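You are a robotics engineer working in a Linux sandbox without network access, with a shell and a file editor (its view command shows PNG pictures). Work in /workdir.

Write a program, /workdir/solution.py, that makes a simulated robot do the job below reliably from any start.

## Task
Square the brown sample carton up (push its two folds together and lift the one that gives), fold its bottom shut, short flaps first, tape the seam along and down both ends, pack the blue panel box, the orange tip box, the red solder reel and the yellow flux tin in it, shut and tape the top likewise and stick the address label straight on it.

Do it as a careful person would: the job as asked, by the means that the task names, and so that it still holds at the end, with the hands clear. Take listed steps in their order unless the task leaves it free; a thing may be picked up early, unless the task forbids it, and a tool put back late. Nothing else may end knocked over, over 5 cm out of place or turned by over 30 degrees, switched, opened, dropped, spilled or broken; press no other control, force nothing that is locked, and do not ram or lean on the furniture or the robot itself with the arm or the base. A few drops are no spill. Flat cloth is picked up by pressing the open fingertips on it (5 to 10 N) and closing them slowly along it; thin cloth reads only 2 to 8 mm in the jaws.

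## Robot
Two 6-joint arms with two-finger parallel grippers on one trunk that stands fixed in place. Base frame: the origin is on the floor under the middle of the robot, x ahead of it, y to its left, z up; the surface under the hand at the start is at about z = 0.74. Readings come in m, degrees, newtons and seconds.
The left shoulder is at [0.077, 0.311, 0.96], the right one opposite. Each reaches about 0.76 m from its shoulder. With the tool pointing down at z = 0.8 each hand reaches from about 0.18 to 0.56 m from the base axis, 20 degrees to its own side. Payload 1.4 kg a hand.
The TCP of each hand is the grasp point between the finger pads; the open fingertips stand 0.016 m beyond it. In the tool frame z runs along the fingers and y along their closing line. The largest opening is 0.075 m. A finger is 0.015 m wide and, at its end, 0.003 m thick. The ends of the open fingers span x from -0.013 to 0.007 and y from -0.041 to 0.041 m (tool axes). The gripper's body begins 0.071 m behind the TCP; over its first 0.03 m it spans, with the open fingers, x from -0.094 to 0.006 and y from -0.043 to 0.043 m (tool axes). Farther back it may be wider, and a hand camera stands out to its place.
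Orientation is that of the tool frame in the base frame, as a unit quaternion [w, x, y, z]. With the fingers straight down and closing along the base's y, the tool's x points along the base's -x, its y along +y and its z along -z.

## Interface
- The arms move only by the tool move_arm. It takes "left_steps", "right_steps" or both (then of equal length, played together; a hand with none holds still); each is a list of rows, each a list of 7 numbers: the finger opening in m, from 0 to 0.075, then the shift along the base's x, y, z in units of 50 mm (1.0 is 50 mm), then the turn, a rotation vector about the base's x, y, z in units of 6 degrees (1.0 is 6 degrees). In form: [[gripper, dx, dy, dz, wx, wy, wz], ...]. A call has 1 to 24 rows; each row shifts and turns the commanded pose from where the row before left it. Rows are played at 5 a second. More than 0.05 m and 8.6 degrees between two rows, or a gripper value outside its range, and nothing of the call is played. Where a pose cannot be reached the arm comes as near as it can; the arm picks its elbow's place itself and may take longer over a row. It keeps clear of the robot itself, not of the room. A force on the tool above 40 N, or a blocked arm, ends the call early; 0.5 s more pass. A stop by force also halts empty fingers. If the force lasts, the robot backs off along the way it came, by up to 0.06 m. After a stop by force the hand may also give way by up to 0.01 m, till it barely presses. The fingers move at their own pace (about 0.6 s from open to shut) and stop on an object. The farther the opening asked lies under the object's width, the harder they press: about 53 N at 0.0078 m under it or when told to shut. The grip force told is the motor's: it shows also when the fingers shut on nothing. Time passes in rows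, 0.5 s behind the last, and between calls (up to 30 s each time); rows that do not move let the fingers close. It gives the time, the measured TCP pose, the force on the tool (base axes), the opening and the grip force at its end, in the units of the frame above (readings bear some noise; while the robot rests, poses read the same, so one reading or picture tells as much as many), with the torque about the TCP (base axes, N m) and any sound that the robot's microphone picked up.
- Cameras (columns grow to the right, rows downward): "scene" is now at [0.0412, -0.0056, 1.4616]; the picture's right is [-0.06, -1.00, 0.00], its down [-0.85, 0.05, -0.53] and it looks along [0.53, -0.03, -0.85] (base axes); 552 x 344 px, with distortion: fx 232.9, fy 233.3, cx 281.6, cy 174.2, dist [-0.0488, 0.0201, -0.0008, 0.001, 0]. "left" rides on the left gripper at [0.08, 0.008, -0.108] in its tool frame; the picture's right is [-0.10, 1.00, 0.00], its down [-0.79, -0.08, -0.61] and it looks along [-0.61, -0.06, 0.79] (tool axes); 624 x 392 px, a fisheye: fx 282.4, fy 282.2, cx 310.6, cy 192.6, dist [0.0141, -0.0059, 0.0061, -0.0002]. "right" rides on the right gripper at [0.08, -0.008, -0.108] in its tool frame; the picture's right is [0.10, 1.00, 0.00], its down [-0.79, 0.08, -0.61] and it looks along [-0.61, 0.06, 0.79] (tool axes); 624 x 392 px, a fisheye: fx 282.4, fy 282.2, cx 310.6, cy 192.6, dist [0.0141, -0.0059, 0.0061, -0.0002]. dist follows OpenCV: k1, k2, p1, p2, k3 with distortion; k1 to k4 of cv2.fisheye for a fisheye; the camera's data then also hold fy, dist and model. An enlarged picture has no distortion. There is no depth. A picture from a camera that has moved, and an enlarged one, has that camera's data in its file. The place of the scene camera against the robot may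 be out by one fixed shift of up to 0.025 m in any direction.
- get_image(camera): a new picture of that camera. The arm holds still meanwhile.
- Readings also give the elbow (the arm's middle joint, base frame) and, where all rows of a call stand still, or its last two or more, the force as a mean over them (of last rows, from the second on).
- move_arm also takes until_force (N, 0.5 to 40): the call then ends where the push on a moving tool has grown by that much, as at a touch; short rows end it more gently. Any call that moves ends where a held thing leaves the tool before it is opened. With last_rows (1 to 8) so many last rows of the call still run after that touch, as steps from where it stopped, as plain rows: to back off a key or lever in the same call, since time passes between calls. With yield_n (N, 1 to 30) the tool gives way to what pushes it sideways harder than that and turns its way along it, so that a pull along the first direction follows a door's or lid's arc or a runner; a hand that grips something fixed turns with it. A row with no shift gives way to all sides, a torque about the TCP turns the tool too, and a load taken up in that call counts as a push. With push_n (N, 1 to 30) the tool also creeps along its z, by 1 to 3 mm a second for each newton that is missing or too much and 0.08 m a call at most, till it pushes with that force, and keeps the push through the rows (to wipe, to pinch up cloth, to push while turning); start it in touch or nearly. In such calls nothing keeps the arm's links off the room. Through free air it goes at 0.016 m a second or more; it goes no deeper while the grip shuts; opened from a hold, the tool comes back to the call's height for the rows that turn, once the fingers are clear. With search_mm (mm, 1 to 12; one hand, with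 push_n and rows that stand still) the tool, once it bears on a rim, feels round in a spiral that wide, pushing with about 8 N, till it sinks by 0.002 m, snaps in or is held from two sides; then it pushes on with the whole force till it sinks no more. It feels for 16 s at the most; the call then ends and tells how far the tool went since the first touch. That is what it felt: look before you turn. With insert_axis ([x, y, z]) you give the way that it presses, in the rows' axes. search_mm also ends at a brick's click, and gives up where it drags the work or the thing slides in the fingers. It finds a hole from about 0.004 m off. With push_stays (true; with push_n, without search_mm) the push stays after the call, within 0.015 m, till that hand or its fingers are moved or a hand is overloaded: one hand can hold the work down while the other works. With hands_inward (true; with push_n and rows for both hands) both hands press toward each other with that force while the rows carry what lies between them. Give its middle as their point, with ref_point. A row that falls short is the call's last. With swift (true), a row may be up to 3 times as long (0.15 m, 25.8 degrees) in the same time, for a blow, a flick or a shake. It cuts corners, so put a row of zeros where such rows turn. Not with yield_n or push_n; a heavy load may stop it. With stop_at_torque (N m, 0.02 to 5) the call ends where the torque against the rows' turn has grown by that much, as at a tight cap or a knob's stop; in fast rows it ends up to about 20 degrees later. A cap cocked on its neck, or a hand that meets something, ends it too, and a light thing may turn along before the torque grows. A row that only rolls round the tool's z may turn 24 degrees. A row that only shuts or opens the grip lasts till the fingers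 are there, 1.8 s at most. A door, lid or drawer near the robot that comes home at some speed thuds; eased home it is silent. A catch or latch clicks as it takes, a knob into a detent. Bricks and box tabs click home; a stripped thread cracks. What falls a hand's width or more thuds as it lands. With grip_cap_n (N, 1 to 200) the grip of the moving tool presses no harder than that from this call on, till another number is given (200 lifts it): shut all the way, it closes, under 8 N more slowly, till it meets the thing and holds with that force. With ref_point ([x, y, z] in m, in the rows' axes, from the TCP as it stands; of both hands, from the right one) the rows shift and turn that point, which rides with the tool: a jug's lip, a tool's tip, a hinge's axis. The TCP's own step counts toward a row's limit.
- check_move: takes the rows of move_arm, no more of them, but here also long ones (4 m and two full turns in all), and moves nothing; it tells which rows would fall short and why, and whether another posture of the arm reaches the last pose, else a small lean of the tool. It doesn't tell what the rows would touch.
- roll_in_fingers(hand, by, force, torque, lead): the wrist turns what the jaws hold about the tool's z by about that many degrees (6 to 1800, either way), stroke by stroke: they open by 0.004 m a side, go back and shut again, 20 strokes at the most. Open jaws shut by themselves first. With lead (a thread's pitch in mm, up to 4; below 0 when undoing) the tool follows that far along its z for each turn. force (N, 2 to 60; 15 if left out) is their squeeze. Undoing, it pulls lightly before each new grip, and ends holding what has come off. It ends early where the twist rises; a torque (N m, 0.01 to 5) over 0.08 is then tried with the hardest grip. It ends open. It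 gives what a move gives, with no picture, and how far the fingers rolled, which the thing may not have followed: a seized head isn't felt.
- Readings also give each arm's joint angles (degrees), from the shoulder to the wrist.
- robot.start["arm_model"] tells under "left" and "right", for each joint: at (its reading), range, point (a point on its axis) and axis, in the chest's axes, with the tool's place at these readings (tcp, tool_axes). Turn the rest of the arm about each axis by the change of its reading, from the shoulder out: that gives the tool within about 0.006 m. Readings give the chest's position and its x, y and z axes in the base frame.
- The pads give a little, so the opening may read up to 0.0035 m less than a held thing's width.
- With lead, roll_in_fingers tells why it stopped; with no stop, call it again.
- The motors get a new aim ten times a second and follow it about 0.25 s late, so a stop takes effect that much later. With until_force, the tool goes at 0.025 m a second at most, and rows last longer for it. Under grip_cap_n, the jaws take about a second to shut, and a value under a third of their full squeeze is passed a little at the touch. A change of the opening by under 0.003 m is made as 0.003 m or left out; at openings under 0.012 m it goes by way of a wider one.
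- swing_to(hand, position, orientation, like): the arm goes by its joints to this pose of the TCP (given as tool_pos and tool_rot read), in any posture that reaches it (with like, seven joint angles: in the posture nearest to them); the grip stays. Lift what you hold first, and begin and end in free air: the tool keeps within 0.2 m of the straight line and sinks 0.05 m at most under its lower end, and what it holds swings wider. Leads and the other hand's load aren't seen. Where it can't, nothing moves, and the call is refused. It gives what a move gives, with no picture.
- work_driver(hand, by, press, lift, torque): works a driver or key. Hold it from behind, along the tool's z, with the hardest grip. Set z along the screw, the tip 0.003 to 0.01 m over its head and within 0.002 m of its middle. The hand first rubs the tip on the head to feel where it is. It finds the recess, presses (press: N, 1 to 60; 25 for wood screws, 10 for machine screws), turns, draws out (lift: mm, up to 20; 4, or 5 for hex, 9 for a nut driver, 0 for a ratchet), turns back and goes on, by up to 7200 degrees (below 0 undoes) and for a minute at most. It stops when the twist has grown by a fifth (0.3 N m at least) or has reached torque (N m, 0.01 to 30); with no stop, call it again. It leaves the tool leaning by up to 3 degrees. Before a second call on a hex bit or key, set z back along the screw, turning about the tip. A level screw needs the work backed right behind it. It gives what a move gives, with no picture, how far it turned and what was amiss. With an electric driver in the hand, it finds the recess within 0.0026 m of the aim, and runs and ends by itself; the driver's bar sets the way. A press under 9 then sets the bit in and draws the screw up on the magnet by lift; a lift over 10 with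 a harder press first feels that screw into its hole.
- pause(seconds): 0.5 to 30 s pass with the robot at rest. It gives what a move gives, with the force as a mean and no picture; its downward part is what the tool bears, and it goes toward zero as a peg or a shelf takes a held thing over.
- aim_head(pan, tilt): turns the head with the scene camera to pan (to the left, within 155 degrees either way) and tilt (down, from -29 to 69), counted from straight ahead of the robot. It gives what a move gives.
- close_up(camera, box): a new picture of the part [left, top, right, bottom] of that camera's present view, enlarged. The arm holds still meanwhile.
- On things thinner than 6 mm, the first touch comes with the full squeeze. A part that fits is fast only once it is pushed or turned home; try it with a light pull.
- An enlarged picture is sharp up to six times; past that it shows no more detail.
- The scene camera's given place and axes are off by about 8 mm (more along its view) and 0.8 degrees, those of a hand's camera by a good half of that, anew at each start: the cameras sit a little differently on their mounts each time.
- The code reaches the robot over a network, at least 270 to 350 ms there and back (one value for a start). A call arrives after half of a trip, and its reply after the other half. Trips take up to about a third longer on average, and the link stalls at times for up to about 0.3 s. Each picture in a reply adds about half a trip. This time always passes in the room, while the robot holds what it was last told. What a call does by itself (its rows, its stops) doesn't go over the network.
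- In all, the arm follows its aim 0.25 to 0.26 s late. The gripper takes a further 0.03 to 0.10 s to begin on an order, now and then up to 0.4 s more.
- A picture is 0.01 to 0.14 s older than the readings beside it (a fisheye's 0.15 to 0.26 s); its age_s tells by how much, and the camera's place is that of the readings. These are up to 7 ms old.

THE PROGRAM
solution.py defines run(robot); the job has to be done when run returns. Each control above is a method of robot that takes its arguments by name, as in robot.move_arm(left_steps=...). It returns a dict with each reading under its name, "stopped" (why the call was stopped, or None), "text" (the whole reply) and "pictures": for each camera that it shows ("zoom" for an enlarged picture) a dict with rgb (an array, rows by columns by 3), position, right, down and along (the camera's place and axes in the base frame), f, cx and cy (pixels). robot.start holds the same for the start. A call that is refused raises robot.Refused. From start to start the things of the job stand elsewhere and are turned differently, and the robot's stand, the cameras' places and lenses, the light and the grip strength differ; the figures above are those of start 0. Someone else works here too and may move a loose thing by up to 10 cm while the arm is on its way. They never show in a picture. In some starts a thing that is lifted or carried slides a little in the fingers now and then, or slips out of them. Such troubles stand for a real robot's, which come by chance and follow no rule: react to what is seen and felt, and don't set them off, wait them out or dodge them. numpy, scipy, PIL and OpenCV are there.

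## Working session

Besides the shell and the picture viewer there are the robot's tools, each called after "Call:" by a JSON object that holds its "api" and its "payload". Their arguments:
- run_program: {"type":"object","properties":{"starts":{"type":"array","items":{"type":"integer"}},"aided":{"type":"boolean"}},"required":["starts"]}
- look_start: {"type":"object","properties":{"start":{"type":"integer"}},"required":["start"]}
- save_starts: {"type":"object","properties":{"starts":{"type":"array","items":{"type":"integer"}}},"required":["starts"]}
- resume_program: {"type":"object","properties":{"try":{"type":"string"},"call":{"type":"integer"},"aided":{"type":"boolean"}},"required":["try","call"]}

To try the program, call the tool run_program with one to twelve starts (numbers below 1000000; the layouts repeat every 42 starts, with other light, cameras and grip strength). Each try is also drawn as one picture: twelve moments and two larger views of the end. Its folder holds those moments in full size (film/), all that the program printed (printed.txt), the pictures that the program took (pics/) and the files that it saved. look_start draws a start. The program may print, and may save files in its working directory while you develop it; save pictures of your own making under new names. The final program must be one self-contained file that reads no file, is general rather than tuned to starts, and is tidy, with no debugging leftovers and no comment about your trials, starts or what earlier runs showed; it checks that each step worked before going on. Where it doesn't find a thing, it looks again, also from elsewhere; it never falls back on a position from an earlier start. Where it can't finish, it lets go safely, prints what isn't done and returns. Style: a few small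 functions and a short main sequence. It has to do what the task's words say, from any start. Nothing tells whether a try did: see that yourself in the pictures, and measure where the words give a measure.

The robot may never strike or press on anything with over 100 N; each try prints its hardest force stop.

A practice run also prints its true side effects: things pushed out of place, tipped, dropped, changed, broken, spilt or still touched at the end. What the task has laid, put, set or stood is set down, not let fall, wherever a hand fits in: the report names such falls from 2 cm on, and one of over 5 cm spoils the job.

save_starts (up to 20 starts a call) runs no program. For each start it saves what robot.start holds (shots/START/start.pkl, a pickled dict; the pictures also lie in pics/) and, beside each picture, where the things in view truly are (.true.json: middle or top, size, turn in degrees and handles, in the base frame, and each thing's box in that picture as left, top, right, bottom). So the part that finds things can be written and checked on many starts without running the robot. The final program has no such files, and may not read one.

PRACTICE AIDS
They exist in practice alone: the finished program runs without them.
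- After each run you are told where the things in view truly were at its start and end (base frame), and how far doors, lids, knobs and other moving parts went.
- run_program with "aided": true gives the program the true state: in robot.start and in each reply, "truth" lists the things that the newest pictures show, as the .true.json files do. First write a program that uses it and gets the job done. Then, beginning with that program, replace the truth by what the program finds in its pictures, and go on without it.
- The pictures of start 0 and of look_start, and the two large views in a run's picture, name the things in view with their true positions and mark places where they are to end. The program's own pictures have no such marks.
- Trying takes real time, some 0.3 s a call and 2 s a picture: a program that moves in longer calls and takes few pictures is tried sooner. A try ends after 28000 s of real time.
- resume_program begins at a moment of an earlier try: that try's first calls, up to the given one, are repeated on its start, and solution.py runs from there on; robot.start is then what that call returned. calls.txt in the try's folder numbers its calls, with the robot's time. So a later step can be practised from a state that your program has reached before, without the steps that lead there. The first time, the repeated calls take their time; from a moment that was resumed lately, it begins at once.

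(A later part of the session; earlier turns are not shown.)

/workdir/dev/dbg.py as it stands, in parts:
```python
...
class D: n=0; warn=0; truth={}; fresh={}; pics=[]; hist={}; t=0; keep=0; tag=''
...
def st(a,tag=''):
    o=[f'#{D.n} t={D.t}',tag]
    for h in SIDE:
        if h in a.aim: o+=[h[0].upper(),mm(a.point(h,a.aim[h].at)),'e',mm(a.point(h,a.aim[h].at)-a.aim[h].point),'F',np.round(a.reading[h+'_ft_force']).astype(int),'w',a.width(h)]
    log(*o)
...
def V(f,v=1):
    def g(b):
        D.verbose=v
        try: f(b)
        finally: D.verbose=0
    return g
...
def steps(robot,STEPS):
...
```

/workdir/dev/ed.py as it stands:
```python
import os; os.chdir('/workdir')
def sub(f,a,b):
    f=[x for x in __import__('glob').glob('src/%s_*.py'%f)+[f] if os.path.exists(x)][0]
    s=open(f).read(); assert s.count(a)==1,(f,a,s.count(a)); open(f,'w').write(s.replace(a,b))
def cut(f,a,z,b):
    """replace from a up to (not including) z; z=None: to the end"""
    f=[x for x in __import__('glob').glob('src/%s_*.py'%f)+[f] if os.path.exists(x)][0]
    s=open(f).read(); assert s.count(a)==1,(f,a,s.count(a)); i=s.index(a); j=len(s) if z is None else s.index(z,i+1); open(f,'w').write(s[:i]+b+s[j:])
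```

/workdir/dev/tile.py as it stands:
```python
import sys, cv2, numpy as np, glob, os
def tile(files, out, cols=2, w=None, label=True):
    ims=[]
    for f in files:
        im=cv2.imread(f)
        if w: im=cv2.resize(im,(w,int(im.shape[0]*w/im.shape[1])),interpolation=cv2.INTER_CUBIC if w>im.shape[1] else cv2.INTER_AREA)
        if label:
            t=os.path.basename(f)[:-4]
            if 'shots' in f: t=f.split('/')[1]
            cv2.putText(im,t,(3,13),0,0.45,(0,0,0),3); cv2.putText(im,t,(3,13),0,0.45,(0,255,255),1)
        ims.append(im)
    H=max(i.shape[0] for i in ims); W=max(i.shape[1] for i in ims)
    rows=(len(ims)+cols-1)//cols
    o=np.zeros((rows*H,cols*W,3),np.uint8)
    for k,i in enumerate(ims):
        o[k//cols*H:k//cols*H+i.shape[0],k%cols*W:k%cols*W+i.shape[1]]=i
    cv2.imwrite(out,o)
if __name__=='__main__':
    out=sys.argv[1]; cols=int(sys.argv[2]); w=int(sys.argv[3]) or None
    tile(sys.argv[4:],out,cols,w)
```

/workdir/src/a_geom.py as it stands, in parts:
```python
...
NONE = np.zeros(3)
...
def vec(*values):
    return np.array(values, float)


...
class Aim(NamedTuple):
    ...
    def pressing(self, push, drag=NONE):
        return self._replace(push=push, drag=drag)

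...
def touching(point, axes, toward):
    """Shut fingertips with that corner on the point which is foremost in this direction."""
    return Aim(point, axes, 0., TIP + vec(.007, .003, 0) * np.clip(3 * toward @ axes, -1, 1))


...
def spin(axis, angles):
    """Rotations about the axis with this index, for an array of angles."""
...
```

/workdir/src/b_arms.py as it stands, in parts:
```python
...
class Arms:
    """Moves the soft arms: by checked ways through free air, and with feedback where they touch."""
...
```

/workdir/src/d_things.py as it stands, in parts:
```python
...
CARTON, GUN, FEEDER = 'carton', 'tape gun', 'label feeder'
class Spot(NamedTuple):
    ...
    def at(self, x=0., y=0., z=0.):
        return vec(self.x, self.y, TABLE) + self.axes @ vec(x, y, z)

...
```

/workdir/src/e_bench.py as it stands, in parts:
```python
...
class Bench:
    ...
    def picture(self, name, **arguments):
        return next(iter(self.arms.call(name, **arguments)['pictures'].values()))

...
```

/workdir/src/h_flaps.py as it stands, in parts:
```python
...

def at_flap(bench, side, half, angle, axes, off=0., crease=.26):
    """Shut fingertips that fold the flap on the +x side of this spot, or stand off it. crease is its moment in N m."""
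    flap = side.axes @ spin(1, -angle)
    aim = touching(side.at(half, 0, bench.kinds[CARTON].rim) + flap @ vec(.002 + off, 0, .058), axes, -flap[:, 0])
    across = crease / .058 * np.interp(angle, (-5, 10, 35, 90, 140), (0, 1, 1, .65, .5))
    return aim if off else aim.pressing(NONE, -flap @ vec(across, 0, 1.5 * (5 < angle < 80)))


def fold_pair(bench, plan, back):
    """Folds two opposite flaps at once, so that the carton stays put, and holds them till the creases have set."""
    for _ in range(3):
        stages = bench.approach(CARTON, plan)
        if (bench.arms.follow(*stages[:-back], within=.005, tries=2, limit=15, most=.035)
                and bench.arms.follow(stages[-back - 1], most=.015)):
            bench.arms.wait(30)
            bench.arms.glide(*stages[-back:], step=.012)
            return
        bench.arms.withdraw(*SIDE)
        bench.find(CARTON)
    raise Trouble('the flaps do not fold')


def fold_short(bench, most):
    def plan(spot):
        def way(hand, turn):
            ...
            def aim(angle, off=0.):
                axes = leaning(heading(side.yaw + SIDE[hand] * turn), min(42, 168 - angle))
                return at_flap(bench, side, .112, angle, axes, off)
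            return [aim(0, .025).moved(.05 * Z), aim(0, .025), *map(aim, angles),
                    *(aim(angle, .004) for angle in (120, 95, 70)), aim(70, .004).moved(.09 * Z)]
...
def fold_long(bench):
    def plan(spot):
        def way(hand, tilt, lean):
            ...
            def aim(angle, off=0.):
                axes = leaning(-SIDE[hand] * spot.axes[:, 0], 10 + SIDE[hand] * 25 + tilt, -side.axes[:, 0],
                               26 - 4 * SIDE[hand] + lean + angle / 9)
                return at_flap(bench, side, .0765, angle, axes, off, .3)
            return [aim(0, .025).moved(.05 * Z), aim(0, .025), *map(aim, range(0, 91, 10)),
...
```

```bash
cd /workdir; dev/lg 077 aside 45
```

```text
runs/077_start1
== aside call 47 t=88
#48 t=88 find carton (0.506,0.065,-90,0) m0.02 tilt None lw=2
#51 t=103 find carton (0.506,0.065,-91,0) m0.02 tilt None lw=2
#54 t=112 find carton (0.426,0.000,-88,0) m0.02 err 1,-3,0 tilt 0 lw=2
#57 t=123 find carton (0.422,0.074,-87,2) m0.04 err -1,-4,0 tilt 0 lw=2
#94 t=223 find carton (0.438,-0.036,-84,93) m0.02 tilt None lw=93
== square call 94 t=223
#99 t=238 find carton (0.438,-0.039,-84,94) m0.01 tilt None lw=93
#109 t=264 find carton (0.429,-0.020,-81,2) m0.03 err 2,3,0 tilt 90 lw=87
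== stand call 109 t=264
#112 t=273 find carton (0.429,-0.020,-81,2) m0.03 err 2,3,0 tilt 90 lw=87
#141 t=316 find carton (0.423,0.019,-83,52) m0.02 err 0,1,0 tilt 90 lbf=28 lw=87 rbf=102
#144 t=320 find carton (0.423,0.031,-84,54) m0.02 err 0,1,0 tilt 90 lbf=25 lw=87 rbf=100
#147 t=323 find carton (0.423,0.031,-84,66) m0.02 err 0,1,0 tilt 90 lbf=25 lw=87 rbf=100
#174 t=392 find carton (0.426,0.023,-87,1) m0.02 err 1,1,0 tilt 90 lbf=98 lw=87 rbf=98
== short call 174 t=392
#178 t=406 find carton (0.426,0.022,-87,0) m0.02 err 1,1,0 tilt 90 lbf=98 lw=87 rbf=98
#183 t=421 find carton (0.426,-0.022,-37,-0) m0.08 err 0,-1,1 tilt 90 lbf=97 lw=87 rbf=97
== turn call 183 t=421
#187 t=436 find carton (0.428,-0.023,-37,-0) m0.07 err 2,-2,1 tilt 90 lbf=97 lw=87 rbf=97
 ! 206 move_arm ['stopped in row 3 (right hand): the arm was blocked']
#208 t=464 find carton (0.462,0.025,-23,31) m0.04 err 4,-2,0 tilt 90 bbf=32 fbf=29 lbf=95 lw=87 rbf=93
#213 t=472 find carton (0.462,0.024,-24,30) m0.04 err 4,-3,0 tilt 90 bbf=32 fbf=29 lbf=95 lw=87 rbf=93
 ! 235 move_arm ['stopped in row 3 (right hand): the arm was blocked']
#237 t=504 find carton (0.482,0.074,-15,35) m0.03 err 3,-2,0 tilt 90 bbf=36 fbf=31 lbf=95 lw=88 rbf=93
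 low comfort fold_long 0.12
#242 t=511 find carton (0.483,0.073,-15,34) m0.03 err 4,-3,1 tilt 90 bbf=36 fbf=31 lbf=95 lw=88 rbf=93
 ! 264 move_arm ['stopped in row 2 (right hand): the arm was blocked']
#266 t=544 find carton (0.506,0.115,-7,36) m0.03 err 6,-2,1 tilt 90 bbf=37 fbf=33 lbf=95 lw=87 rbf=93
 fold_pair(bench, plan, 4)
<run_path>.Trouble: the flaps do not fold
real 499 sim 544 calls 266
runs/077_start6
== aside call 47 t=81
#48 t=81 find carton (0.234,-0.084,-103,0) m0.02 tilt None
#51 t=94 find carton (0.234,-0.084,-103,0) m0.02 tilt None lw=2
#54 t=104 find carton (0.365,-0.085,-87,0) m0.01 err -1,-1,0 tilt 0 lw=2
#57 t=115 find carton (0.359,-0.011,-87,2) m0.04 err -3,-2,0 tilt 0 lw=2
#94 t=208 find carton (0.364,-0.117,-87,94) m0.02 err -2,1,0 tilt 0 lw=93
== square call 94 t=208
#99 t=221 find carton (0.365,-0.127,-87,98) m0.02 err -1,-9,0 tilt 0 lw=93
#109 t=245 find carton (0.305,-0.013,-94,2) m0.15 err 1,2,0 tilt 90 lw=87
== stand call 109 t=245
#112 t=252 find carton (0.305,-0.013,-94,2) m0.15 err 1,2,0 tilt 90 lw=87
#137 t=316 find carton (0.306,-0.015,-94,0) m0.07 err 1,2,0 tilt 90 lbf=87 lw=87 rbf=87
== short call 137 t=316
#140 t=327 find carton (0.306,-0.015,-94,0) m0.07 err 1,2,0 tilt 90 lbf=87 lw=87 rbf=87
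#146 t=342 find carton (0.315,-0.026,-38,-1) m0.15 err -1,0,0 tilt 90 lbf=87 lw=87 rbf=87
== turn call 146 t=342
#150 t=358 find carton (0.316,-0.026,-38,-1) m0.15 err 0,0,0 tilt 90 lbf=87 lw=87 rbf=87
#174 t=388 find carton (0.343,0.007,-37,30) m0.06 err -2,1,0 tilt 90 bbf=31 fbf=26 lbf=87 lw=88 rbf=87
#177 t=393 find carton (0.343,0.005,-38,30) m0.06 err -2,-1,0 tilt 90 bbf=31 fbf=26 lbf=87 lw=88 rbf=87
#204 t=454 find carton (0.344,0.003,-38,56) m0.03 err -1,1,0 tilt 90 bbf=53 fbf=53 ftf=2 lbf=87 lw=89 rbf=87
== long call 204 t=454
#208 t=468 find gun (0.457,-0.476,76,0) m0.07 err -3,0,0
#218 t=485 find carton (0.345,0.002,-38,54) m0.08 err 2,0,0 tilt 90 bbf=53 fbf=53 lbf=87 rbf=87
#220 t=490 find carton (0.345,0.003,-38,56) m0.09 err 0,1,0 tilt 90 bbf=53 fbf=53 lbf=87 lw=89 rbf=87
#231 t=503 find carton (0.345,0.004,-38,90) m0.06 err 4,-1,0 tilt 90 bbf=88 fbf=90 lbf=89 lw=88 rbf=89
== strip call 255 t=534
#256 t=533.8 L [240 82 907] e [-35 26 -8] F [-11 10 28] w 0.0421 R [388 -13 944] e [73 -45 17] F [13 -11 2] w 0.0257
 true C [0.267, -0.037, 0.888] -37.0 90 bbf=90 fbf=90 ftf=3 lbf=90 lw=88 rbf=90
== peek call 256 t=534
real 523 sim 534 calls 256
runs/077_start8
== aside call 53 t=91
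#54 t=91 find carton (0.286,0.071,-104,0) m0.01 tilt None lw=2
#57 t=104 find carton (0.286,0.071,-104,0) m0.01 tilt None lw=2
#60 t=114 find carton (0.406,0.082,-86,0) m0.02 err -1,1,0 tilt 0 lw=2
#63 t=126 find carton (0.400,0.156,-86,2) m0.05 tilt None lw=2
#76 t=146 find carton (0.397,0.142,-83,2) m0.05 err -3,-2,0 tilt 0 lw=2
#77 t=146 find carton (0.408,0.069,-83,0) m0.03 err 0,0,0 tilt 0 lw=2
#80 t=156 find carton (0.397,0.143,-83,2) m0.05 err -3,-1,1 tilt 0 lw=2
#117 t=250 find carton (0.412,0.043,-83,92) m0.02 tilt None lw=93
== square call 117 t=250
#121 t=262 find carton (0.412,0.039,-83,94) m0.02 tilt None lw=93
#131 t=287 find carton (0.380,-0.016,-88,1) m0.03 err 1,1,0 tilt 90 lw=89
== stand call 131 t=287
#134 t=295 find carton (0.380,-0.016,-87,1) m0.03 err 1,1,0 tilt 90 lw=89
#158 t=359 find carton (0.380,-0.016,-88,2) m0.02 err 2,1,0 tilt 90 lbf=82 lw=88 rbf=83
== short call 158 t=359
#161 t=371 find carton (0.380,-0.016,-87,1) m0.02 err 1,1,0 tilt 90 lbf=82 lw=88 rbf=83
#165 t=384 find carton (0.390,-0.022,-34,1) m0.09 err 4,-1,1 tilt 90 lbf=82 lw=87 rbf=83
== turn call 165 t=384
#169 t=399 find carton (0.390,-0.022,-34,0) m0.08 err 5,-1,1 tilt 90 lbf=82 lw=87 rbf=83
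#191 t=457 find carton (0.428,0.027,-45,17) m0.00 err 1,-2,0 tilt 90 bbf=17 fbf=11 lbf=82 lw=89 rbf=83
== long call 191 t=457
#195 t=472 find gun (0.382,-0.402,54,0) m0.03 err 0,2,0
#203 t=489 find carton (0.429,0.027,-44,18) m0.01 err 3,-2,1 tilt 90 bbf=17 fbf=11 lbf=82 rbf=83
#205 t=496 find carton (0.429,0.027,-44,18) m0.01 err 2,-2,1 tilt 90 bbf=17 fbf=11 lbf=82 lw=89 rbf=83
#214 t=508 find carton (0.429,0.027,-44,18) m0.01 err 3,-2,2 tilt 90 bbf=17 fbf=11 lbf=91 lw=89 rbf=83
== strip call 237 t=538
#238 t=538.4 L [342 105 889] e [-24 16 -26] F [-2 2 1] w 0.0425 R [418 47 903] e [14 -11 -24] F [2 -3 -4] w 0.0218
 true C [0.272, 0.068, 0.864] -42.0 90 bbf=17 fbf=11 lbf=82 lw=89 rbf=89
== peek call 238 t=538
real 504 sim 538 calls 238
```

```bash
cd /workdir; cat > dev/x4.py <<'E'
def long(b):
    D.verbose=2; b.arms.wait=lambda s: 1/0
    f=Arms.follow
    def follow(a,*S,**k): f(a,*S[:7],**k); 1/0
    Arms.follow=follow
    fold_long(b)
def run(robot):
    steps(robot,[('turn',0),('long',long)])
E
dev/res "077_start8:turn" dev/x4.py; python3 dev/tile.py view/b.png 2 700 $(ls runs/077_start6/pics/*zoom.png | tail -2)
```

```text
runs/077_start8 turn call 165
15:30:41
```

Call:
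{"api": "resume_program", "payload": {"try": "077_start8", "call": 165, "aided": true}}

```text
start 8: the program ran to its end; ended at 416 s after 24 calls; force stops 0; side effects: none; picture: runs/078_start8/film.png
truly, at the start (base frame, m): blue panel box middle [0.54, 0.332, 0.759], turned -57.0 degrees; brown sample carton inside top [0.267, 0.156, 0.818], turned -106.0 degrees; orange tip box middle [0.258, -0.423, 0.752], turned -114.0 degrees; red solder reel middle [0.389, 0.353, 0.756], turned -101.0 degrees; yellow flux tin middle [0.466, -0.479, 0.755], turned 55.0 degrees; address label middle [0.235, 0.345, 0.815], turned -88.0 degrees; brown sample carton left wall middle [0.317, 0.178, 0.748], turned to 2.0 degrees (shut 90.0, open 0.0); red tape gun middle [0.319, -0.256, 0.769], turned 10.0 degrees; label feeder middle [0.268, 0.346, 0.777], turned -88.0 degrees; brown sample carton left bottom flap middle [0.237, 0.201, 0.748], turned to 0.0 degrees (shut 90.0, open 0.0); brown sample carton left top flap middle [0.396, 0.156, 0.748], turned to 0.0 degrees (shut 90.0, open 0.0); brown sample carton front bottom flap middle [0.224, 0.168, 0.742], turned to 0.0 degrees (shut 90.0, open 0.0); brown sample carton front top flap middle [0.39, 0.121, 0.742], turned to 0.0 degrees (shut 90.0, open 0.0); brown sample carton back wall middle [0.266, 0.0, 0.751], turned to 178.0 degrees (shut 90.0, open 0.0); brown sample carton back bottom flap middle [0.183, 0.024, 0.751], turned to 0.0 degrees (shut 90.0, open 0.0); brown sample carton back top flap middle [0.349, -0.023, 0.751], turned to 0.0 degrees (shut 90.0, open 0.0)
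truly, at the end (base frame, m): brown sample carton middle [0.366, -0.045, 0.864], turned -42.0 degrees; blue panel box middle [0.54, 0.332, 0.759], turned -57.0 degrees; brown sample carton inside top [0.418, 0.012, 0.906], turned -42.0 degrees; orange tip box middle [0.258, -0.423, 0.752], turned -114.0 degrees; red solder reel middle [0.389, 0.353, 0.756], turned -101.0 degrees; yellow flux tin middle [0.466, -0.479, 0.755], turned 55.0 degrees; address label middle [0.235, 0.345, 0.815], turned -88.0 degrees; brown sample carton front bottom flap middle [0.372, -0.039, 0.949], turned to 13.0 degrees (shut 90.0, open 0.0); brown sample carton left bottom flap middle [0.364, 0.061, 0.913], turned to 82.9 degrees (shut 90.0, open 0.0); brown sample carton back bottom flap middle [0.463, 0.06, 0.949], turned to 16.1 degrees (shut 90.0, open 0.0); brown sample carton right bottom flap middle [0.473, -0.038, 0.913], turned to 83.2 degrees (shut 90.0, open 0.0); brown sample carton left wall middle [0.336, 0.087, 0.864], turned to 89.6 degrees (shut 90.0, open 0.0); brown sample carton back wall middle [0.47, 0.068, 0.864], turned to 90.4 degrees (shut 90.0, open 0.0); brown sample carton right wall middle [0.501, -0.064, 0.864], turned to 89.6 degrees (shut 90.0, open 0.0); brown sample carton front top flap middle [0.366, -0.045, 0.778], turned to -0.3 degrees (shut 90.0, open 0.0); brown sample carton left top flap middle [0.336, 0.086, 0.782], turned to 1.1 degrees (shut 90.0, open 0.0)
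truly, parts that move: brown sample carton left wall turns from 90 (shut) to 0 (open) degrees: 2 at the start, 2 to 135 on the way, 89.6 at the end; brown sample carton left bottom flap turns from 90 (shut) to 0 (open) degrees: 0 at the start, 0 to 136.9 on the way, 82.9 at the end; brown sample carton left top flap turns from 90 (shut) to 0 (open) degrees: 0 at the start, 0 to 3.7 on the way, 1.1 at the end; brown sample carton front bottom flap turns from 90 (shut) to 0 (open) degrees: 0 at the start, 0 to 27.5 on the way, 13 at the end; brown sample carton front top flap turns from 90 (shut) to 0 (open) degrees: 0 at the start, -0.3 to 1.5 on the way, -0.3 at the end; brown sample carton back wall turns from 90 (shut) to 0 (open) degrees: 178 at the start, 45 to 178 on the way, 90.4 at the end; brown sample carton back bottom flap turns from 90 (shut) to 0 (open) degrees: 0 at the start, -1.1 to 26.2 on the way, 16.1 at the end; brown sample carton back top flap turns from 90 (shut) to 0 (open) degrees: 0 at the start, 0 to 0.7 on the way, 0.6 at the end
```

```bash
cd /workdir; dev/lg 078 - 30; python3 dev/tile.py view/a.png 4 450 $(ls runs/078*/pics/*zoom.png | tail -10) $(ls runs/077_start6/pics/*zoom.png | tail -2)
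```

```text
runs/078_start8
#169 t=398 find carton (0.390,-0.022,-34,1) m0.08 err 5,-1,1 tilt 90 lbf=82 lw=87 rbf=83
#171 L [-1 -2 -3] [1 -2 2] w0 R [0 3 1] [1 0 0] w0 [338 -81] -36.0 90 lbf=82 lw=87 rbf=83
#173 L [-2 0 -3] [3 1 0] w0 R [1 3 1] [-3 -2 -1] w0 [338 -81] -36.0 90 bbf=3 fbf=4 lbf=82 lw=87 rbf=83
#175 L [-4 2 -5] [4 4 1] w0 R [-3 0 -6] [-4 -3 2] w0 [338 -81] -36.0 90 bbf=11 fbf=10 lbf=82 lw=88 rbf=83
#177 L [-3 1 -5] [2 6 2] w0 R [-3 0 -5] [-1 -2 1] w0 [338 -81] -37.0 90 bbf=11 fbf=10 lbf=82 lw=88 rbf=83
#179 L [5 6 -4] [4 5 1] w0 R [-6 -5 -4] [-2 -4 3] w0 [340 -81] -38.0 90 bbf=12 fbf=12 lbf=83 lw=88 rbf=83
#181 L [5 5 -4] [7 4 1] w0 R [-3 -4 -4] [-2 -2 3] w0 [340 -82] -38.0 90 bbf=14 fbf=15 lbf=83 lw=89 rbf=83
#183 L [7 7 -2] [3 7 0] w0 R [-3 -6 -4] [-5 -4 2] w0 [342 -83] -39.0 90 bbf=19 fbf=23 lbf=83 lw=89 rbf=83
#185 L [4 4 -2] [8 4 2] w0 R [-2 -4 -4] [-7 -6 1] w0 [341 -83] -39.0 90 bbf=23 fbf=25 lbf=83 lw=89 rbf=83
#187 L [11 8 2] [4 9 1] w0 R [-3 -10 0] [-10 -7 6] w0 [344 -84] -40.0 90 bbf=26 fbf=27 lbf=84 lw=89 rbf=83
#189 L [-28 -24 4] [-3 1 0] w0 R [8 15 6] [-1 0 0] w0 [366 -45] -42.0 90 bbf=16 fbf=13 lbf=82 lw=89 rbf=83
ent call last):
 fold_long(b)
 fold_pair(bench, plan, 4)
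 if (bench.arms.follow(*stages[:-back], within=.005, tries=2, limit=15, most=.035)
 def follow(a,*S,**k): f(a,*S[:7],**k); 1/0
ZeroDivisionError: division by zero
real 25 sim 415 calls 189
```

View /workdir/view/a.png

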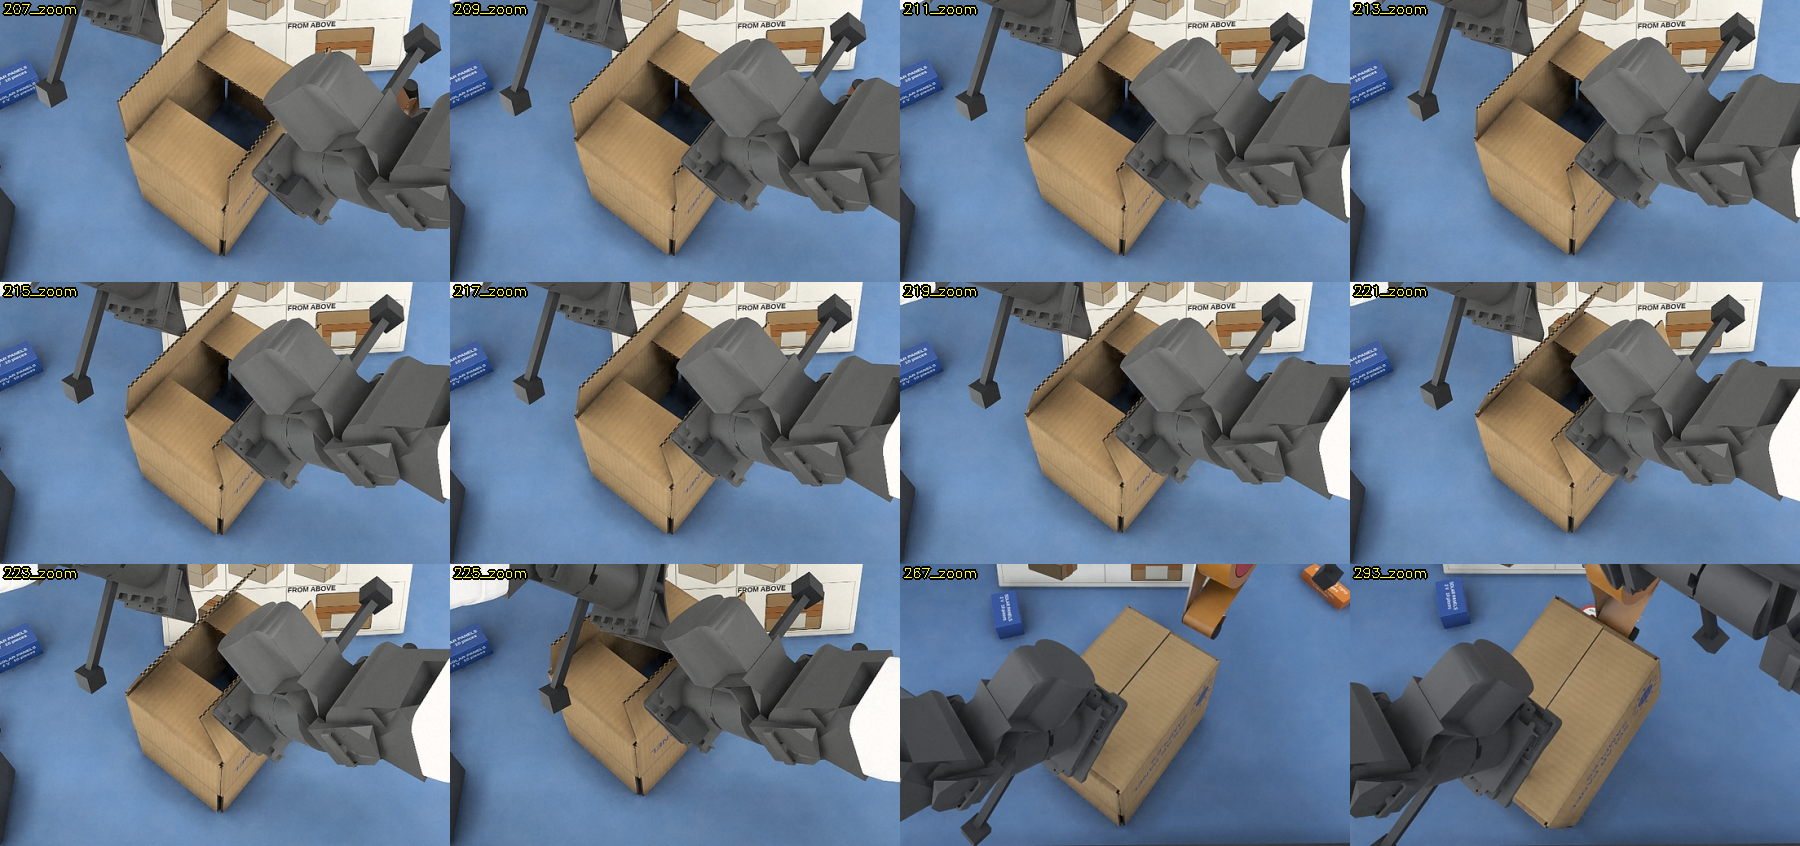

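```bash
cd /workdir; cat > dev/x4.py <<'E'
def long(b):
    b.arms.wait=lambda s: 1/0
    f=Arms.follow
    def follow(a,*S,**k):
        for s in S[1:7]:
            f(a,s,**k); b.picture('close_up',camera='left',box=[190,70,430,250]); st(a)
        1/0
    Arms.follow=follow
    fold_long(b)
def run(robot):
    steps(robot,[('turn',0),('long',long)])
E
dev/res "077_start8:turn" dev/x4.py
```

```text
runs/077_start8 turn call 165
15:37:10
```

Call:
{"api": "resume_program", "payload": {"try": "077_start8", "call": 165}}

```text
start 8: the program ran to its end; ended at 418 s after 22 calls; force stops 0; side effects: none; picture: runs/079_start8/film.png
truly, at the start (base frame, m): blue panel box middle [0.54, 0.332, 0.759], turned -57.0 degrees; brown sample carton inside top [0.267, 0.156, 0.818], turned -106.0 degrees; orange tip box middle [0.258, -0.423, 0.752], turned -114.0 degrees; red solder reel middle [0.389, 0.353, 0.756], turned -101.0 degrees; yellow flux tin middle [0.466, -0.479, 0.755], turned 55.0 degrees; address label middle [0.235, 0.345, 0.815], turned -88.0 degrees; brown sample carton left wall middle [0.317, 0.178, 0.748], turned to 2.0 degrees (shut 90.0, open 0.0); red tape gun middle [0.319, -0.256, 0.769], turned 10.0 degrees; label feeder middle [0.268, 0.346, 0.777], turned -88.0 degrees; brown sample carton left bottom flap middle [0.237, 0.201, 0.748], turned to 0.0 degrees (shut 90.0, open 0.0); brown sample carton left top flap middle [0.396, 0.156, 0.748], turned to 0.0 degrees (shut 90.0, open 0.0); brown sample carton front bottom flap middle [0.224, 0.168, 0.742], turned to 0.0 degrees (shut 90.0, open 0.0); brown sample carton front top flap middle [0.39, 0.121, 0.742], turned to 0.0 degrees (shut 90.0, open 0.0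); brown sample carton back wall middle [0.266, 0.0, 0.751], turned to 178.0 degrees (shut 90.0, open 0.0); brown sample carton back bottom flap middle [0.183, 0.024, 0.751], turned to 0.0 degrees (shut 90.0, open 0.0); brown sample carton back top flap middle [0.349, -0.023, 0.751], turned to 0.0 degrees (shut 90.0, open 0.0)
truly, at the end (base frame, m): brown sample carton middle [0.284, -0.157, 0.864], turned -35.0 degrees; blue panel box middle [0.54, 0.332, 0.759], turned -57.0 degrees; brown sample carton inside top [0.328, -0.093, 0.906], turned -35.0 degrees; orange tip box middle [0.258, -0.423, 0.752], turned -114.0 degrees; red solder reel middle [0.389, 0.353, 0.756], turned -101.0 degrees; yellow flux tin middle [0.466, -0.479, 0.755], turned 55.0 degrees; address label middle [0.235, 0.345, 0.815], turned -88.0 degrees; brown sample carton back bottom flap middle [0.372, -0.034, 0.95], turned to 4.4 degrees (shut 90.0, open 0.0); brown sample carton right bottom flap middle [0.39, -0.136, 0.913], turned to 83.2 degrees (shut 90.0, open 0.0); brown sample carton left bottom flap middle [0.268, -0.052, 0.913], turned to 82.5 degrees (shut 90.0, open 0.0); brown sample carton back wall middle [0.373, -0.031, 0.864], turned to 90.8 degrees (shut 90.0, open 0.0); brown sample carton front bottom flap middle [0.285, -0.156, 0.95], turned to 1.3 degrees (shut 90.0, open 0.0); brown sample carton right wall middle [0.421, -0.158, 0.864], turned to 89.2 degrees (shut 90.0, open 0.0); brown sample carton left wall middle [0.237, -0.03, 0.864], turned to 89.2 degrees (shut 90.0, open 0.0); brown sample carton back top flap middle [0.374, -0.031, 0.778], turned to -1.3 degrees (shut 90.0, open 0.0); brown sample carton left top flap middle [0.238, -0.03, 0.782],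 turned to 1.1 degrees (shut 90.0, open 0.0)
truly, parts that move: brown sample carton left wall turns from 90 (shut) to 0 (open) degrees: 2 at the start, 2 to 89.2 on the way, 89.2 at the end; brown sample carton left bottom flap turns from 90 (shut) to 0 (open) degrees: 0 at the start, 0 to 82.7 on the way, 82.5 at the end; brown sample carton left top flap turns from 90 (shut) to 0 (open) degrees: 0 at the start, 0 to 1.1 on the way, 1.1 at the end; brown sample carton front bottom flap turns from 90 (shut) to 0 (open) degrees: 0 at the start, -0.7 to 1.5 on the way, 1.3 at the end; brown sample carton front top flap turns from 90 (shut) to 0 (open) degrees: 0 at the start, 0 to 2.2 on the way, 1.6 at the end; brown sample carton back wall turns from 90 (shut) to 0 (open) degrees: 178 at the start, 90.8 to 178 on the way, 90.8 at the end; brown sample carton back bottom flap turns from 90 (shut) to 0 (open) degrees: 0 at the start, 0 to 9.8 on the way, 4.4 at the end; brown sample carton back top flap turns from 90 (shut) to 0 (open) degrees: 0 at the start, -2.2 to 0.7 on the way, -1.3 at the end
```

```bash
cd /workdir; dev/lg 079 - 8; python3 dev/tile.py view/a.png 3 500 $(ls runs/079*/pics/*zoom.png | tail -6)
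```

```text
runs/079_start8
#169 t=398 find carton (0.390,-0.022,-34,1) m0.08
#172 t=401.9 L [438 34 981] e [4 -10 12] F [0 1 4] R [348 -80 972] e [3 6 3] F [1 1 1] 
#175 t=404.8 L [428 26 979] e [0 -9 10] F [1 0 10] R [351 -74 967] e [0 4 -2] F [-1 -2 -2] 
#178 t=407.4 L [426 24 977] e [3 -3 11] F [0 2 14] R [355 -71 965] e [-1 -1 -1] F [0 0 1] 
#181 t=411.1 L [406 31 934] e [-12 12 -28] F [-4 1 -2] R [357 -68 951] e [-4 -6 -11] F [-3 -2 -2] 
#184 t=414.2 L [413 13 954] e [0 1 -3] F [0 1 0] R [366 -57 955] e [0 -2 -2] F [-2 -3 -1] 
#187 t=417.0 L [411 8 951] e [3 2 1] F [2 -1 1] R [369 -51 946] e [-2 -2 -4] F [-1 -3 0] 
 fold_long(b)
```

View /workdir/view/a.png

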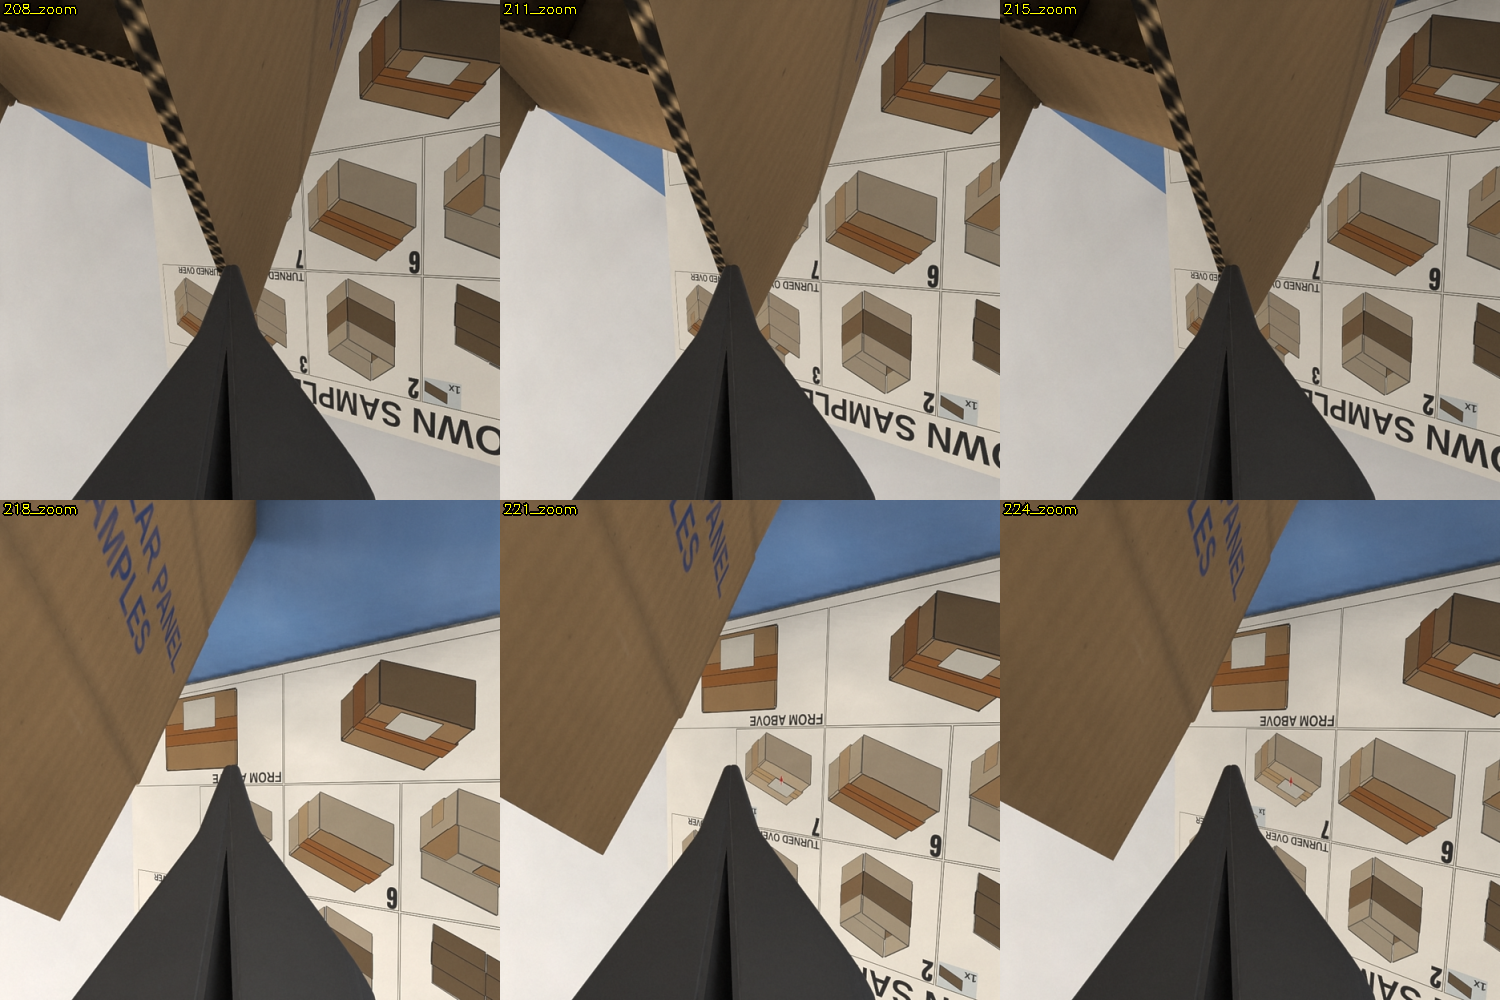

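```bash
cd /workdir; python3 - <<'E'
exec(open('/workdir/dev/ed.py').read())
cut('h','def at_flap','def fold_pair','''def at_flap(bench, side, half, angle, axes, off, crease):
    """Shut fingertips that fold the flap on the +x side of this spot, or stand off it. crease is its moment in N m."""
    flap, radius = side.axes @ spin(1, -angle), np.interp(angle, (30, 90), (.044, .054))
    aim = touching(side.at(half, 0, bench.kinds[CARTON].rim) + flap @ vec(.002 + off, 0, radius), axes, -flap[:, 0])
    across = crease / radius * np.interp(angle, (-5, 10, 35, 90, 140), (0, .9, 1, .75, .6))
    return aim if off else aim.pressing(NONE, -flap @ vec(across, 0, 2 * (5 < angle < 80)))


''')
sub('h',"angle, axes, off)\n","angle, axes, off, .26)\n")
sub('h',"off, .3)","off, .4)")
E
cat > dev/x4.py <<'E'
def run(robot):
    steps(robot,[('turn',0),('long',V(fold_long,2))])
E
dev/res "077_start8:turn" dev/x4.py
```

```text
runs/077_start8 turn call 165
15:38:21
```

Call:
{"api": "resume_program", "payload": {"try": "077_start8", "call": 165, "aided": true}}

```text
start 8: the program ran to its end; ended at 504 s after 84 calls; force stops 0; side effects: none; picture: runs/080_start8/film.png
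truly, at the start (base frame, m): blue panel box middle [0.54, 0.332, 0.759], turned -57.0 degrees; brown sample carton inside top [0.267, 0.156, 0.818], turned -106.0 degrees; orange tip box middle [0.258, -0.423, 0.752], turned -114.0 degrees; red solder reel middle [0.389, 0.353, 0.756], turned -101.0 degrees; yellow flux tin middle [0.466, -0.479, 0.755], turned 55.0 degrees; address label middle [0.235, 0.345, 0.815], turned -88.0 degrees; brown sample carton left wall middle [0.317, 0.178, 0.748], turned to 2.0 degrees (shut 90.0, open 0.0); red tape gun middle [0.319, -0.256, 0.769], turned 10.0 degrees; label feeder middle [0.268, 0.346, 0.777], turned -88.0 degrees; brown sample carton left bottom flap middle [0.237, 0.201, 0.748], turned to 0.0 degrees (shut 90.0, open 0.0); brown sample carton left top flap middle [0.396, 0.156, 0.748], turned to 0.0 degrees (shut 90.0, open 0.0); brown sample carton front bottom flap middle [0.224, 0.168, 0.742], turned to 0.0 degrees (shut 90.0, open 0.0); brown sample carton front top flap middle [0.39, 0.121, 0.742], turned to 0.0 degrees (shut 90.0, open 0.0); brown sample carton back wall middle [0.266, 0.0, 0.751], turned to 178.0 degrees (shut 90.0, open 0.0); brown sample carton back bottom flap middle [0.183, 0.024, 0.751], turned to 0.0 degrees (shut 90.0, open 0.0); brown sample carton back top flap middle [0.349, -0.023, 0.751], turned to 0.0 degrees (shut 90.0, open 0.0)
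truly, at the end (base frame, m): brown sample carton middle [0.395, 0.02, 0.864], turned -63.0 degrees; blue panel box middle [0.54, 0.332, 0.759], turned -57.0 degrees; orange tip box middle [0.258, -0.423, 0.752], turned -114.0 degrees; red solder reel middle [0.389, 0.353, 0.756], turned -101.0 degrees; yellow flux tin middle [0.466, -0.479, 0.755], turned 55.0 degrees; address label middle [0.235, 0.345, 0.815], turned -88.0 degrees; brown sample carton back bottom flap middle [0.51, 0.082, 0.943], turned to 35.9 degrees (shut 90.0, open 0.0); brown sample carton front bottom flap middle [0.404, 0.024, 0.949], turned to 15.5 degrees (shut 90.0, open 0.0); brown sample carton left bottom flap middle [0.429, 0.122, 0.91], turned to 86.7 degrees (shut 90.0, open 0.0); brown sample carton right bottom flap middle [0.496, -0.01, 0.912], turned to 84.1 degrees (shut 90.0, open 0.0); brown sample carton back wall middle [0.53, 0.092, 0.864], turned to 89.1 degrees (shut 90.0, open 0.0); brown sample carton left wall middle [0.411, 0.156, 0.864], turned to 90.9 degrees (shut 90.0, open 0.0); brown sample carton right wall middle [0.514, -0.043, 0.864], turned to 90.9 degrees (shut 90.0, open 0.0); brown sample carton back top flap middle [0.529, 0.092, 0.778], turned to 2.1 degrees (shut 90.0, open 0.0); brown sample carton front top flap middle [0.394, 0.02, 0.778], turned to -0.5 degrees (shut 90.0, open 0.0); brown sample carton left top flap middle [0.411, 0.155, 0.782], turned to 1.0 degrees (shut 90.0, open 0.0)
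truly, parts that move: brown sample carton left wall turns from 90 (shut) to 0 (open) degrees: 2 at the start, 2 to 91.9 on the way, 90.9 at the end; brown sample carton left bottom flap turns from 90 (shut) to 0 (open) degrees: 0 at the start, 0 to 89.2 on the way, 86.7 at the end; brown sample carton left top flap turns from 90 (shut) to 0 (open) degrees: 0 at the start, 0 to 1.1 on the way, 1 at the end; brown sample carton front bottom flap turns from 90 (shut) to 0 (open) degrees: 0 at the start, 0 to 36.3 on the way, 15.5 at the end; brown sample carton front top flap turns from 90 (shut) to 0 (open) degrees: 0 at the start, -0.7 to 0.8 on the way, -0.5 at the end; brown sample carton back wall turns from 90 (shut) to 0 (open) degrees: 178 at the start, 88.1 to 178 on the way, 89.1 at the end; brown sample carton back bottom flap turns from 90 (shut) to 0 (open) degrees: 0 at the start, 0 to 72.2 on the way, 35.9 at the end; brown sample carton back top flap turns from 90 (shut) to 0 (open) degrees: 0 at the start, 0 to 4.4 on the way, 2.1 at the end
```

```bash
cd /workdir; dev/lg 080 - 34 | sed 's/ w0//g; s/ lw=[0-9]*//'
```

```text
runs/080_start8
#169 t=400 find carton (0.390,-0.022,-34,1) m0.08 err 5,-1,1 tilt 90 lbf=82 rbf=83
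#171 L [0 -1 -2] [1 1 1] R [1 2 0] [1 1 1] [338 -81] -36.0 90 lbf=82 rbf=83
#173 L [-3 -1 -3] [3 3 1] R [1 3 3] [-2 -2 2] [338 -81] -36.0 90 bbf=5 fbf=6 lbf=82 rbf=83
#175 L [-7 0 -5] [5 6 4] R [0 6 1] [-4 -6 3] [338 -82] -37.0 90 bbf=13 fbf=15 lbf=83 rbf=83
#177 L [-6 0 -5] [7 4 3] R [0 5 0] [-3 -3 3] [338 -82] -37.0 90 bbf=13 fbf=16 lbf=83 rbf=83
#179 L [-2 6 -4] [3 6 3] R [-6 -4 -8] [-6 -6 3] [338 -82] -37.0 90 bbf=13 fbf=15 lbf=83 rbf=83
#181 L [2 2 -4] [7 5 3] R [-4 -5 -8] [-4 -5 3] [339 -83] -39.0 90 bbf=13 fbf=15 lbf=83 rbf=83
#183 L [7 7 -3] [6 7 4] R [-6 -11 -9] [-8 -8 2] [339 -83] -39.0 90 bbf=14 fbf=18 lbf=83 rbf=83
#185 L [6 7 -3] [4 8 2] R [-6 -9 -10] [-6 -9 2] [339 -83] -39.0 90 bbf=15 fbf=20 lbf=83 rbf=83
#187 L [8 9 -2] [5 8 4] R [-7 -12 -9] [-8 -8 5] [341 -83] -39.0 90 bbf=24 fbf=26 lbf=83 rbf=83
#189 L [7 7 -3] [5 10 3] R [-5 -10 -10] [-9 -10 5] [342 -82] -40.0 90 bbf=27 fbf=27 lbf=84 rbf=83
#191 L [2 -9 3] [4 5 1] R [0 -5 -9] [-6 -6 2] [348 -67] -42.0 90 bbf=59 btf=2 fbf=33 lbf=87 rbf=88
#193 L [-43 -18 -8] [3 -2 2] R [8 28 13] [2 3 0] [366 -37] -45.0 90 bbf=25 fbf=15 lbf=82 rbf=84
#195 L [-1 -2 -7] [-1 -1 -2] R [0 4 -5] [1 0 -1] [366 -36] -45.0 90 bbf=25 fbf=15 lbf=82 rbf=84
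#196 t=423 find carton (0.421,0.016,-44,24) m0.00 err 1,-2,0 tilt 90 bbf=25 fbf=15 lbf=82 rbf=84
#199 t=429 find carton (0.421,0.017,-44,26) m0.00 err 1,-2,0 tilt 90 bbf=25 fbf=15 lbf=82 rbf=84
#201 L [-2 0 -5] [2 0 0] R [-1 3 -1] [-2 -2 0] [366 -36] -45.0 90 bbf=25 fbf=15 lbf=82 rbf=84
#203 L [-1 -1 -2] [-2 1 -4] R [0 2 -2] [1 1 0] [366 -36] -45.0 90 bbf=25 fbf=15 lbf=82 rbf=84
#205 L [-13 -10 1] [4 0 1] R [6 12 10] [2 2 0] [366 -36] -45.0 90 bbf=25 fbf=15 lbf=82 rbf=84
#207 L [-6 -5 1] [0 0 0] R [4 5 5] [0 0 0] [366 -36] -45.0 90 bbf=25 fbf=15 lbf=82 rbf=84
#209 L [-14 -4 -4] [4 2 2] R [-1 9 -5] [0 0 2] [365 -38] -45.0 90 bbf=26 fbf=19 lbf=82 rbf=84
#211 L [-12 -4 -6] [-5 2 -2] R [2 7 -3] [0 1 -1] [364 -38] -45.0 90 bbf=27 fbf=18 lbf=83 rbf=84
#213 L [-4 1 -8] [4 -1 2] R [-5 -2 -6] [-3 -3 -1] [364 -38] -45.0 90 bbf=27 fbf=17 lbf=83 rbf=84
#215 L [-2 0 -8] [-2 0 -1] R [-2 -2 -3] [-2 -3 -1] [364 -38] -45.0 90 bbf=27 fbf=17 lbf=83 rbf=84
#217 L [4 5 -6] [-4 2 -1] R [-7 -9 -9] [-1 0 2] [365 -36] -46.0 90 bbf=27 fbf=17 lbf=83 rbf=84
#219 L [4 5 -3] [0 0 0] R [-4 -6 -7] [0 1 2] [365 -34] -46.0 90 bbf=27 fbf=19 lbf=83 rbf=84
#221 L [13 10 -1] [0 2 1] R [-8 -10 -8] [-2 -3 1] [367 -32] -47.0 90 bbf=27 fbf=20 lbf=83 rbf=84
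#223 L [12 9 -1] [4 4 1] R [-6 -9 -8] [-3 0 2] [368 -32] -47.0 90 bbf=28 fbf=21 lbf=83 rbf=85
#225 L [22 13 1] [0 4 0] R [-7 -12 -6] [-6 -4 6] [371 -30] -48.0 90 bbf=30 fbf=24 lbf=83 rbf=85
#227 L [1 -5 5] [3 2 2] R [-2 -3 -7] [-5 -3 1] [372 -24] -50.0 90 bbf=54 btf=2 fbf=30 lbf=87 rbf=87
#229 L [6 0 3] [5 1 4] R [-4 -6 -3] [-6 -4 2] [375 -21] -51.0 90 bbf=61 btf=4 fbf=31 lbf=87 rbf=87
#231 L [5 1 2] [0 3 2] R [-2 -3 -3] [-5 -4 3] [376 -19] -52.0 90 bbf=63 btf=4 fbf=33 lbf=88 rbf=87
#233 L [7 4 2] [3 2 4] R [0 -2 2] [-5 -2 3] [381 -12] -55.0 90 bbf=72 btf=4 fbf=33 lbf=89 rbf=87
#235 L [-23 -7 -10] [-2 2 0] R [7 8 2] [0 1 1] [394 14] -61.0 90 bbf=36 fbf=15 lbf=86 rbf=84
```

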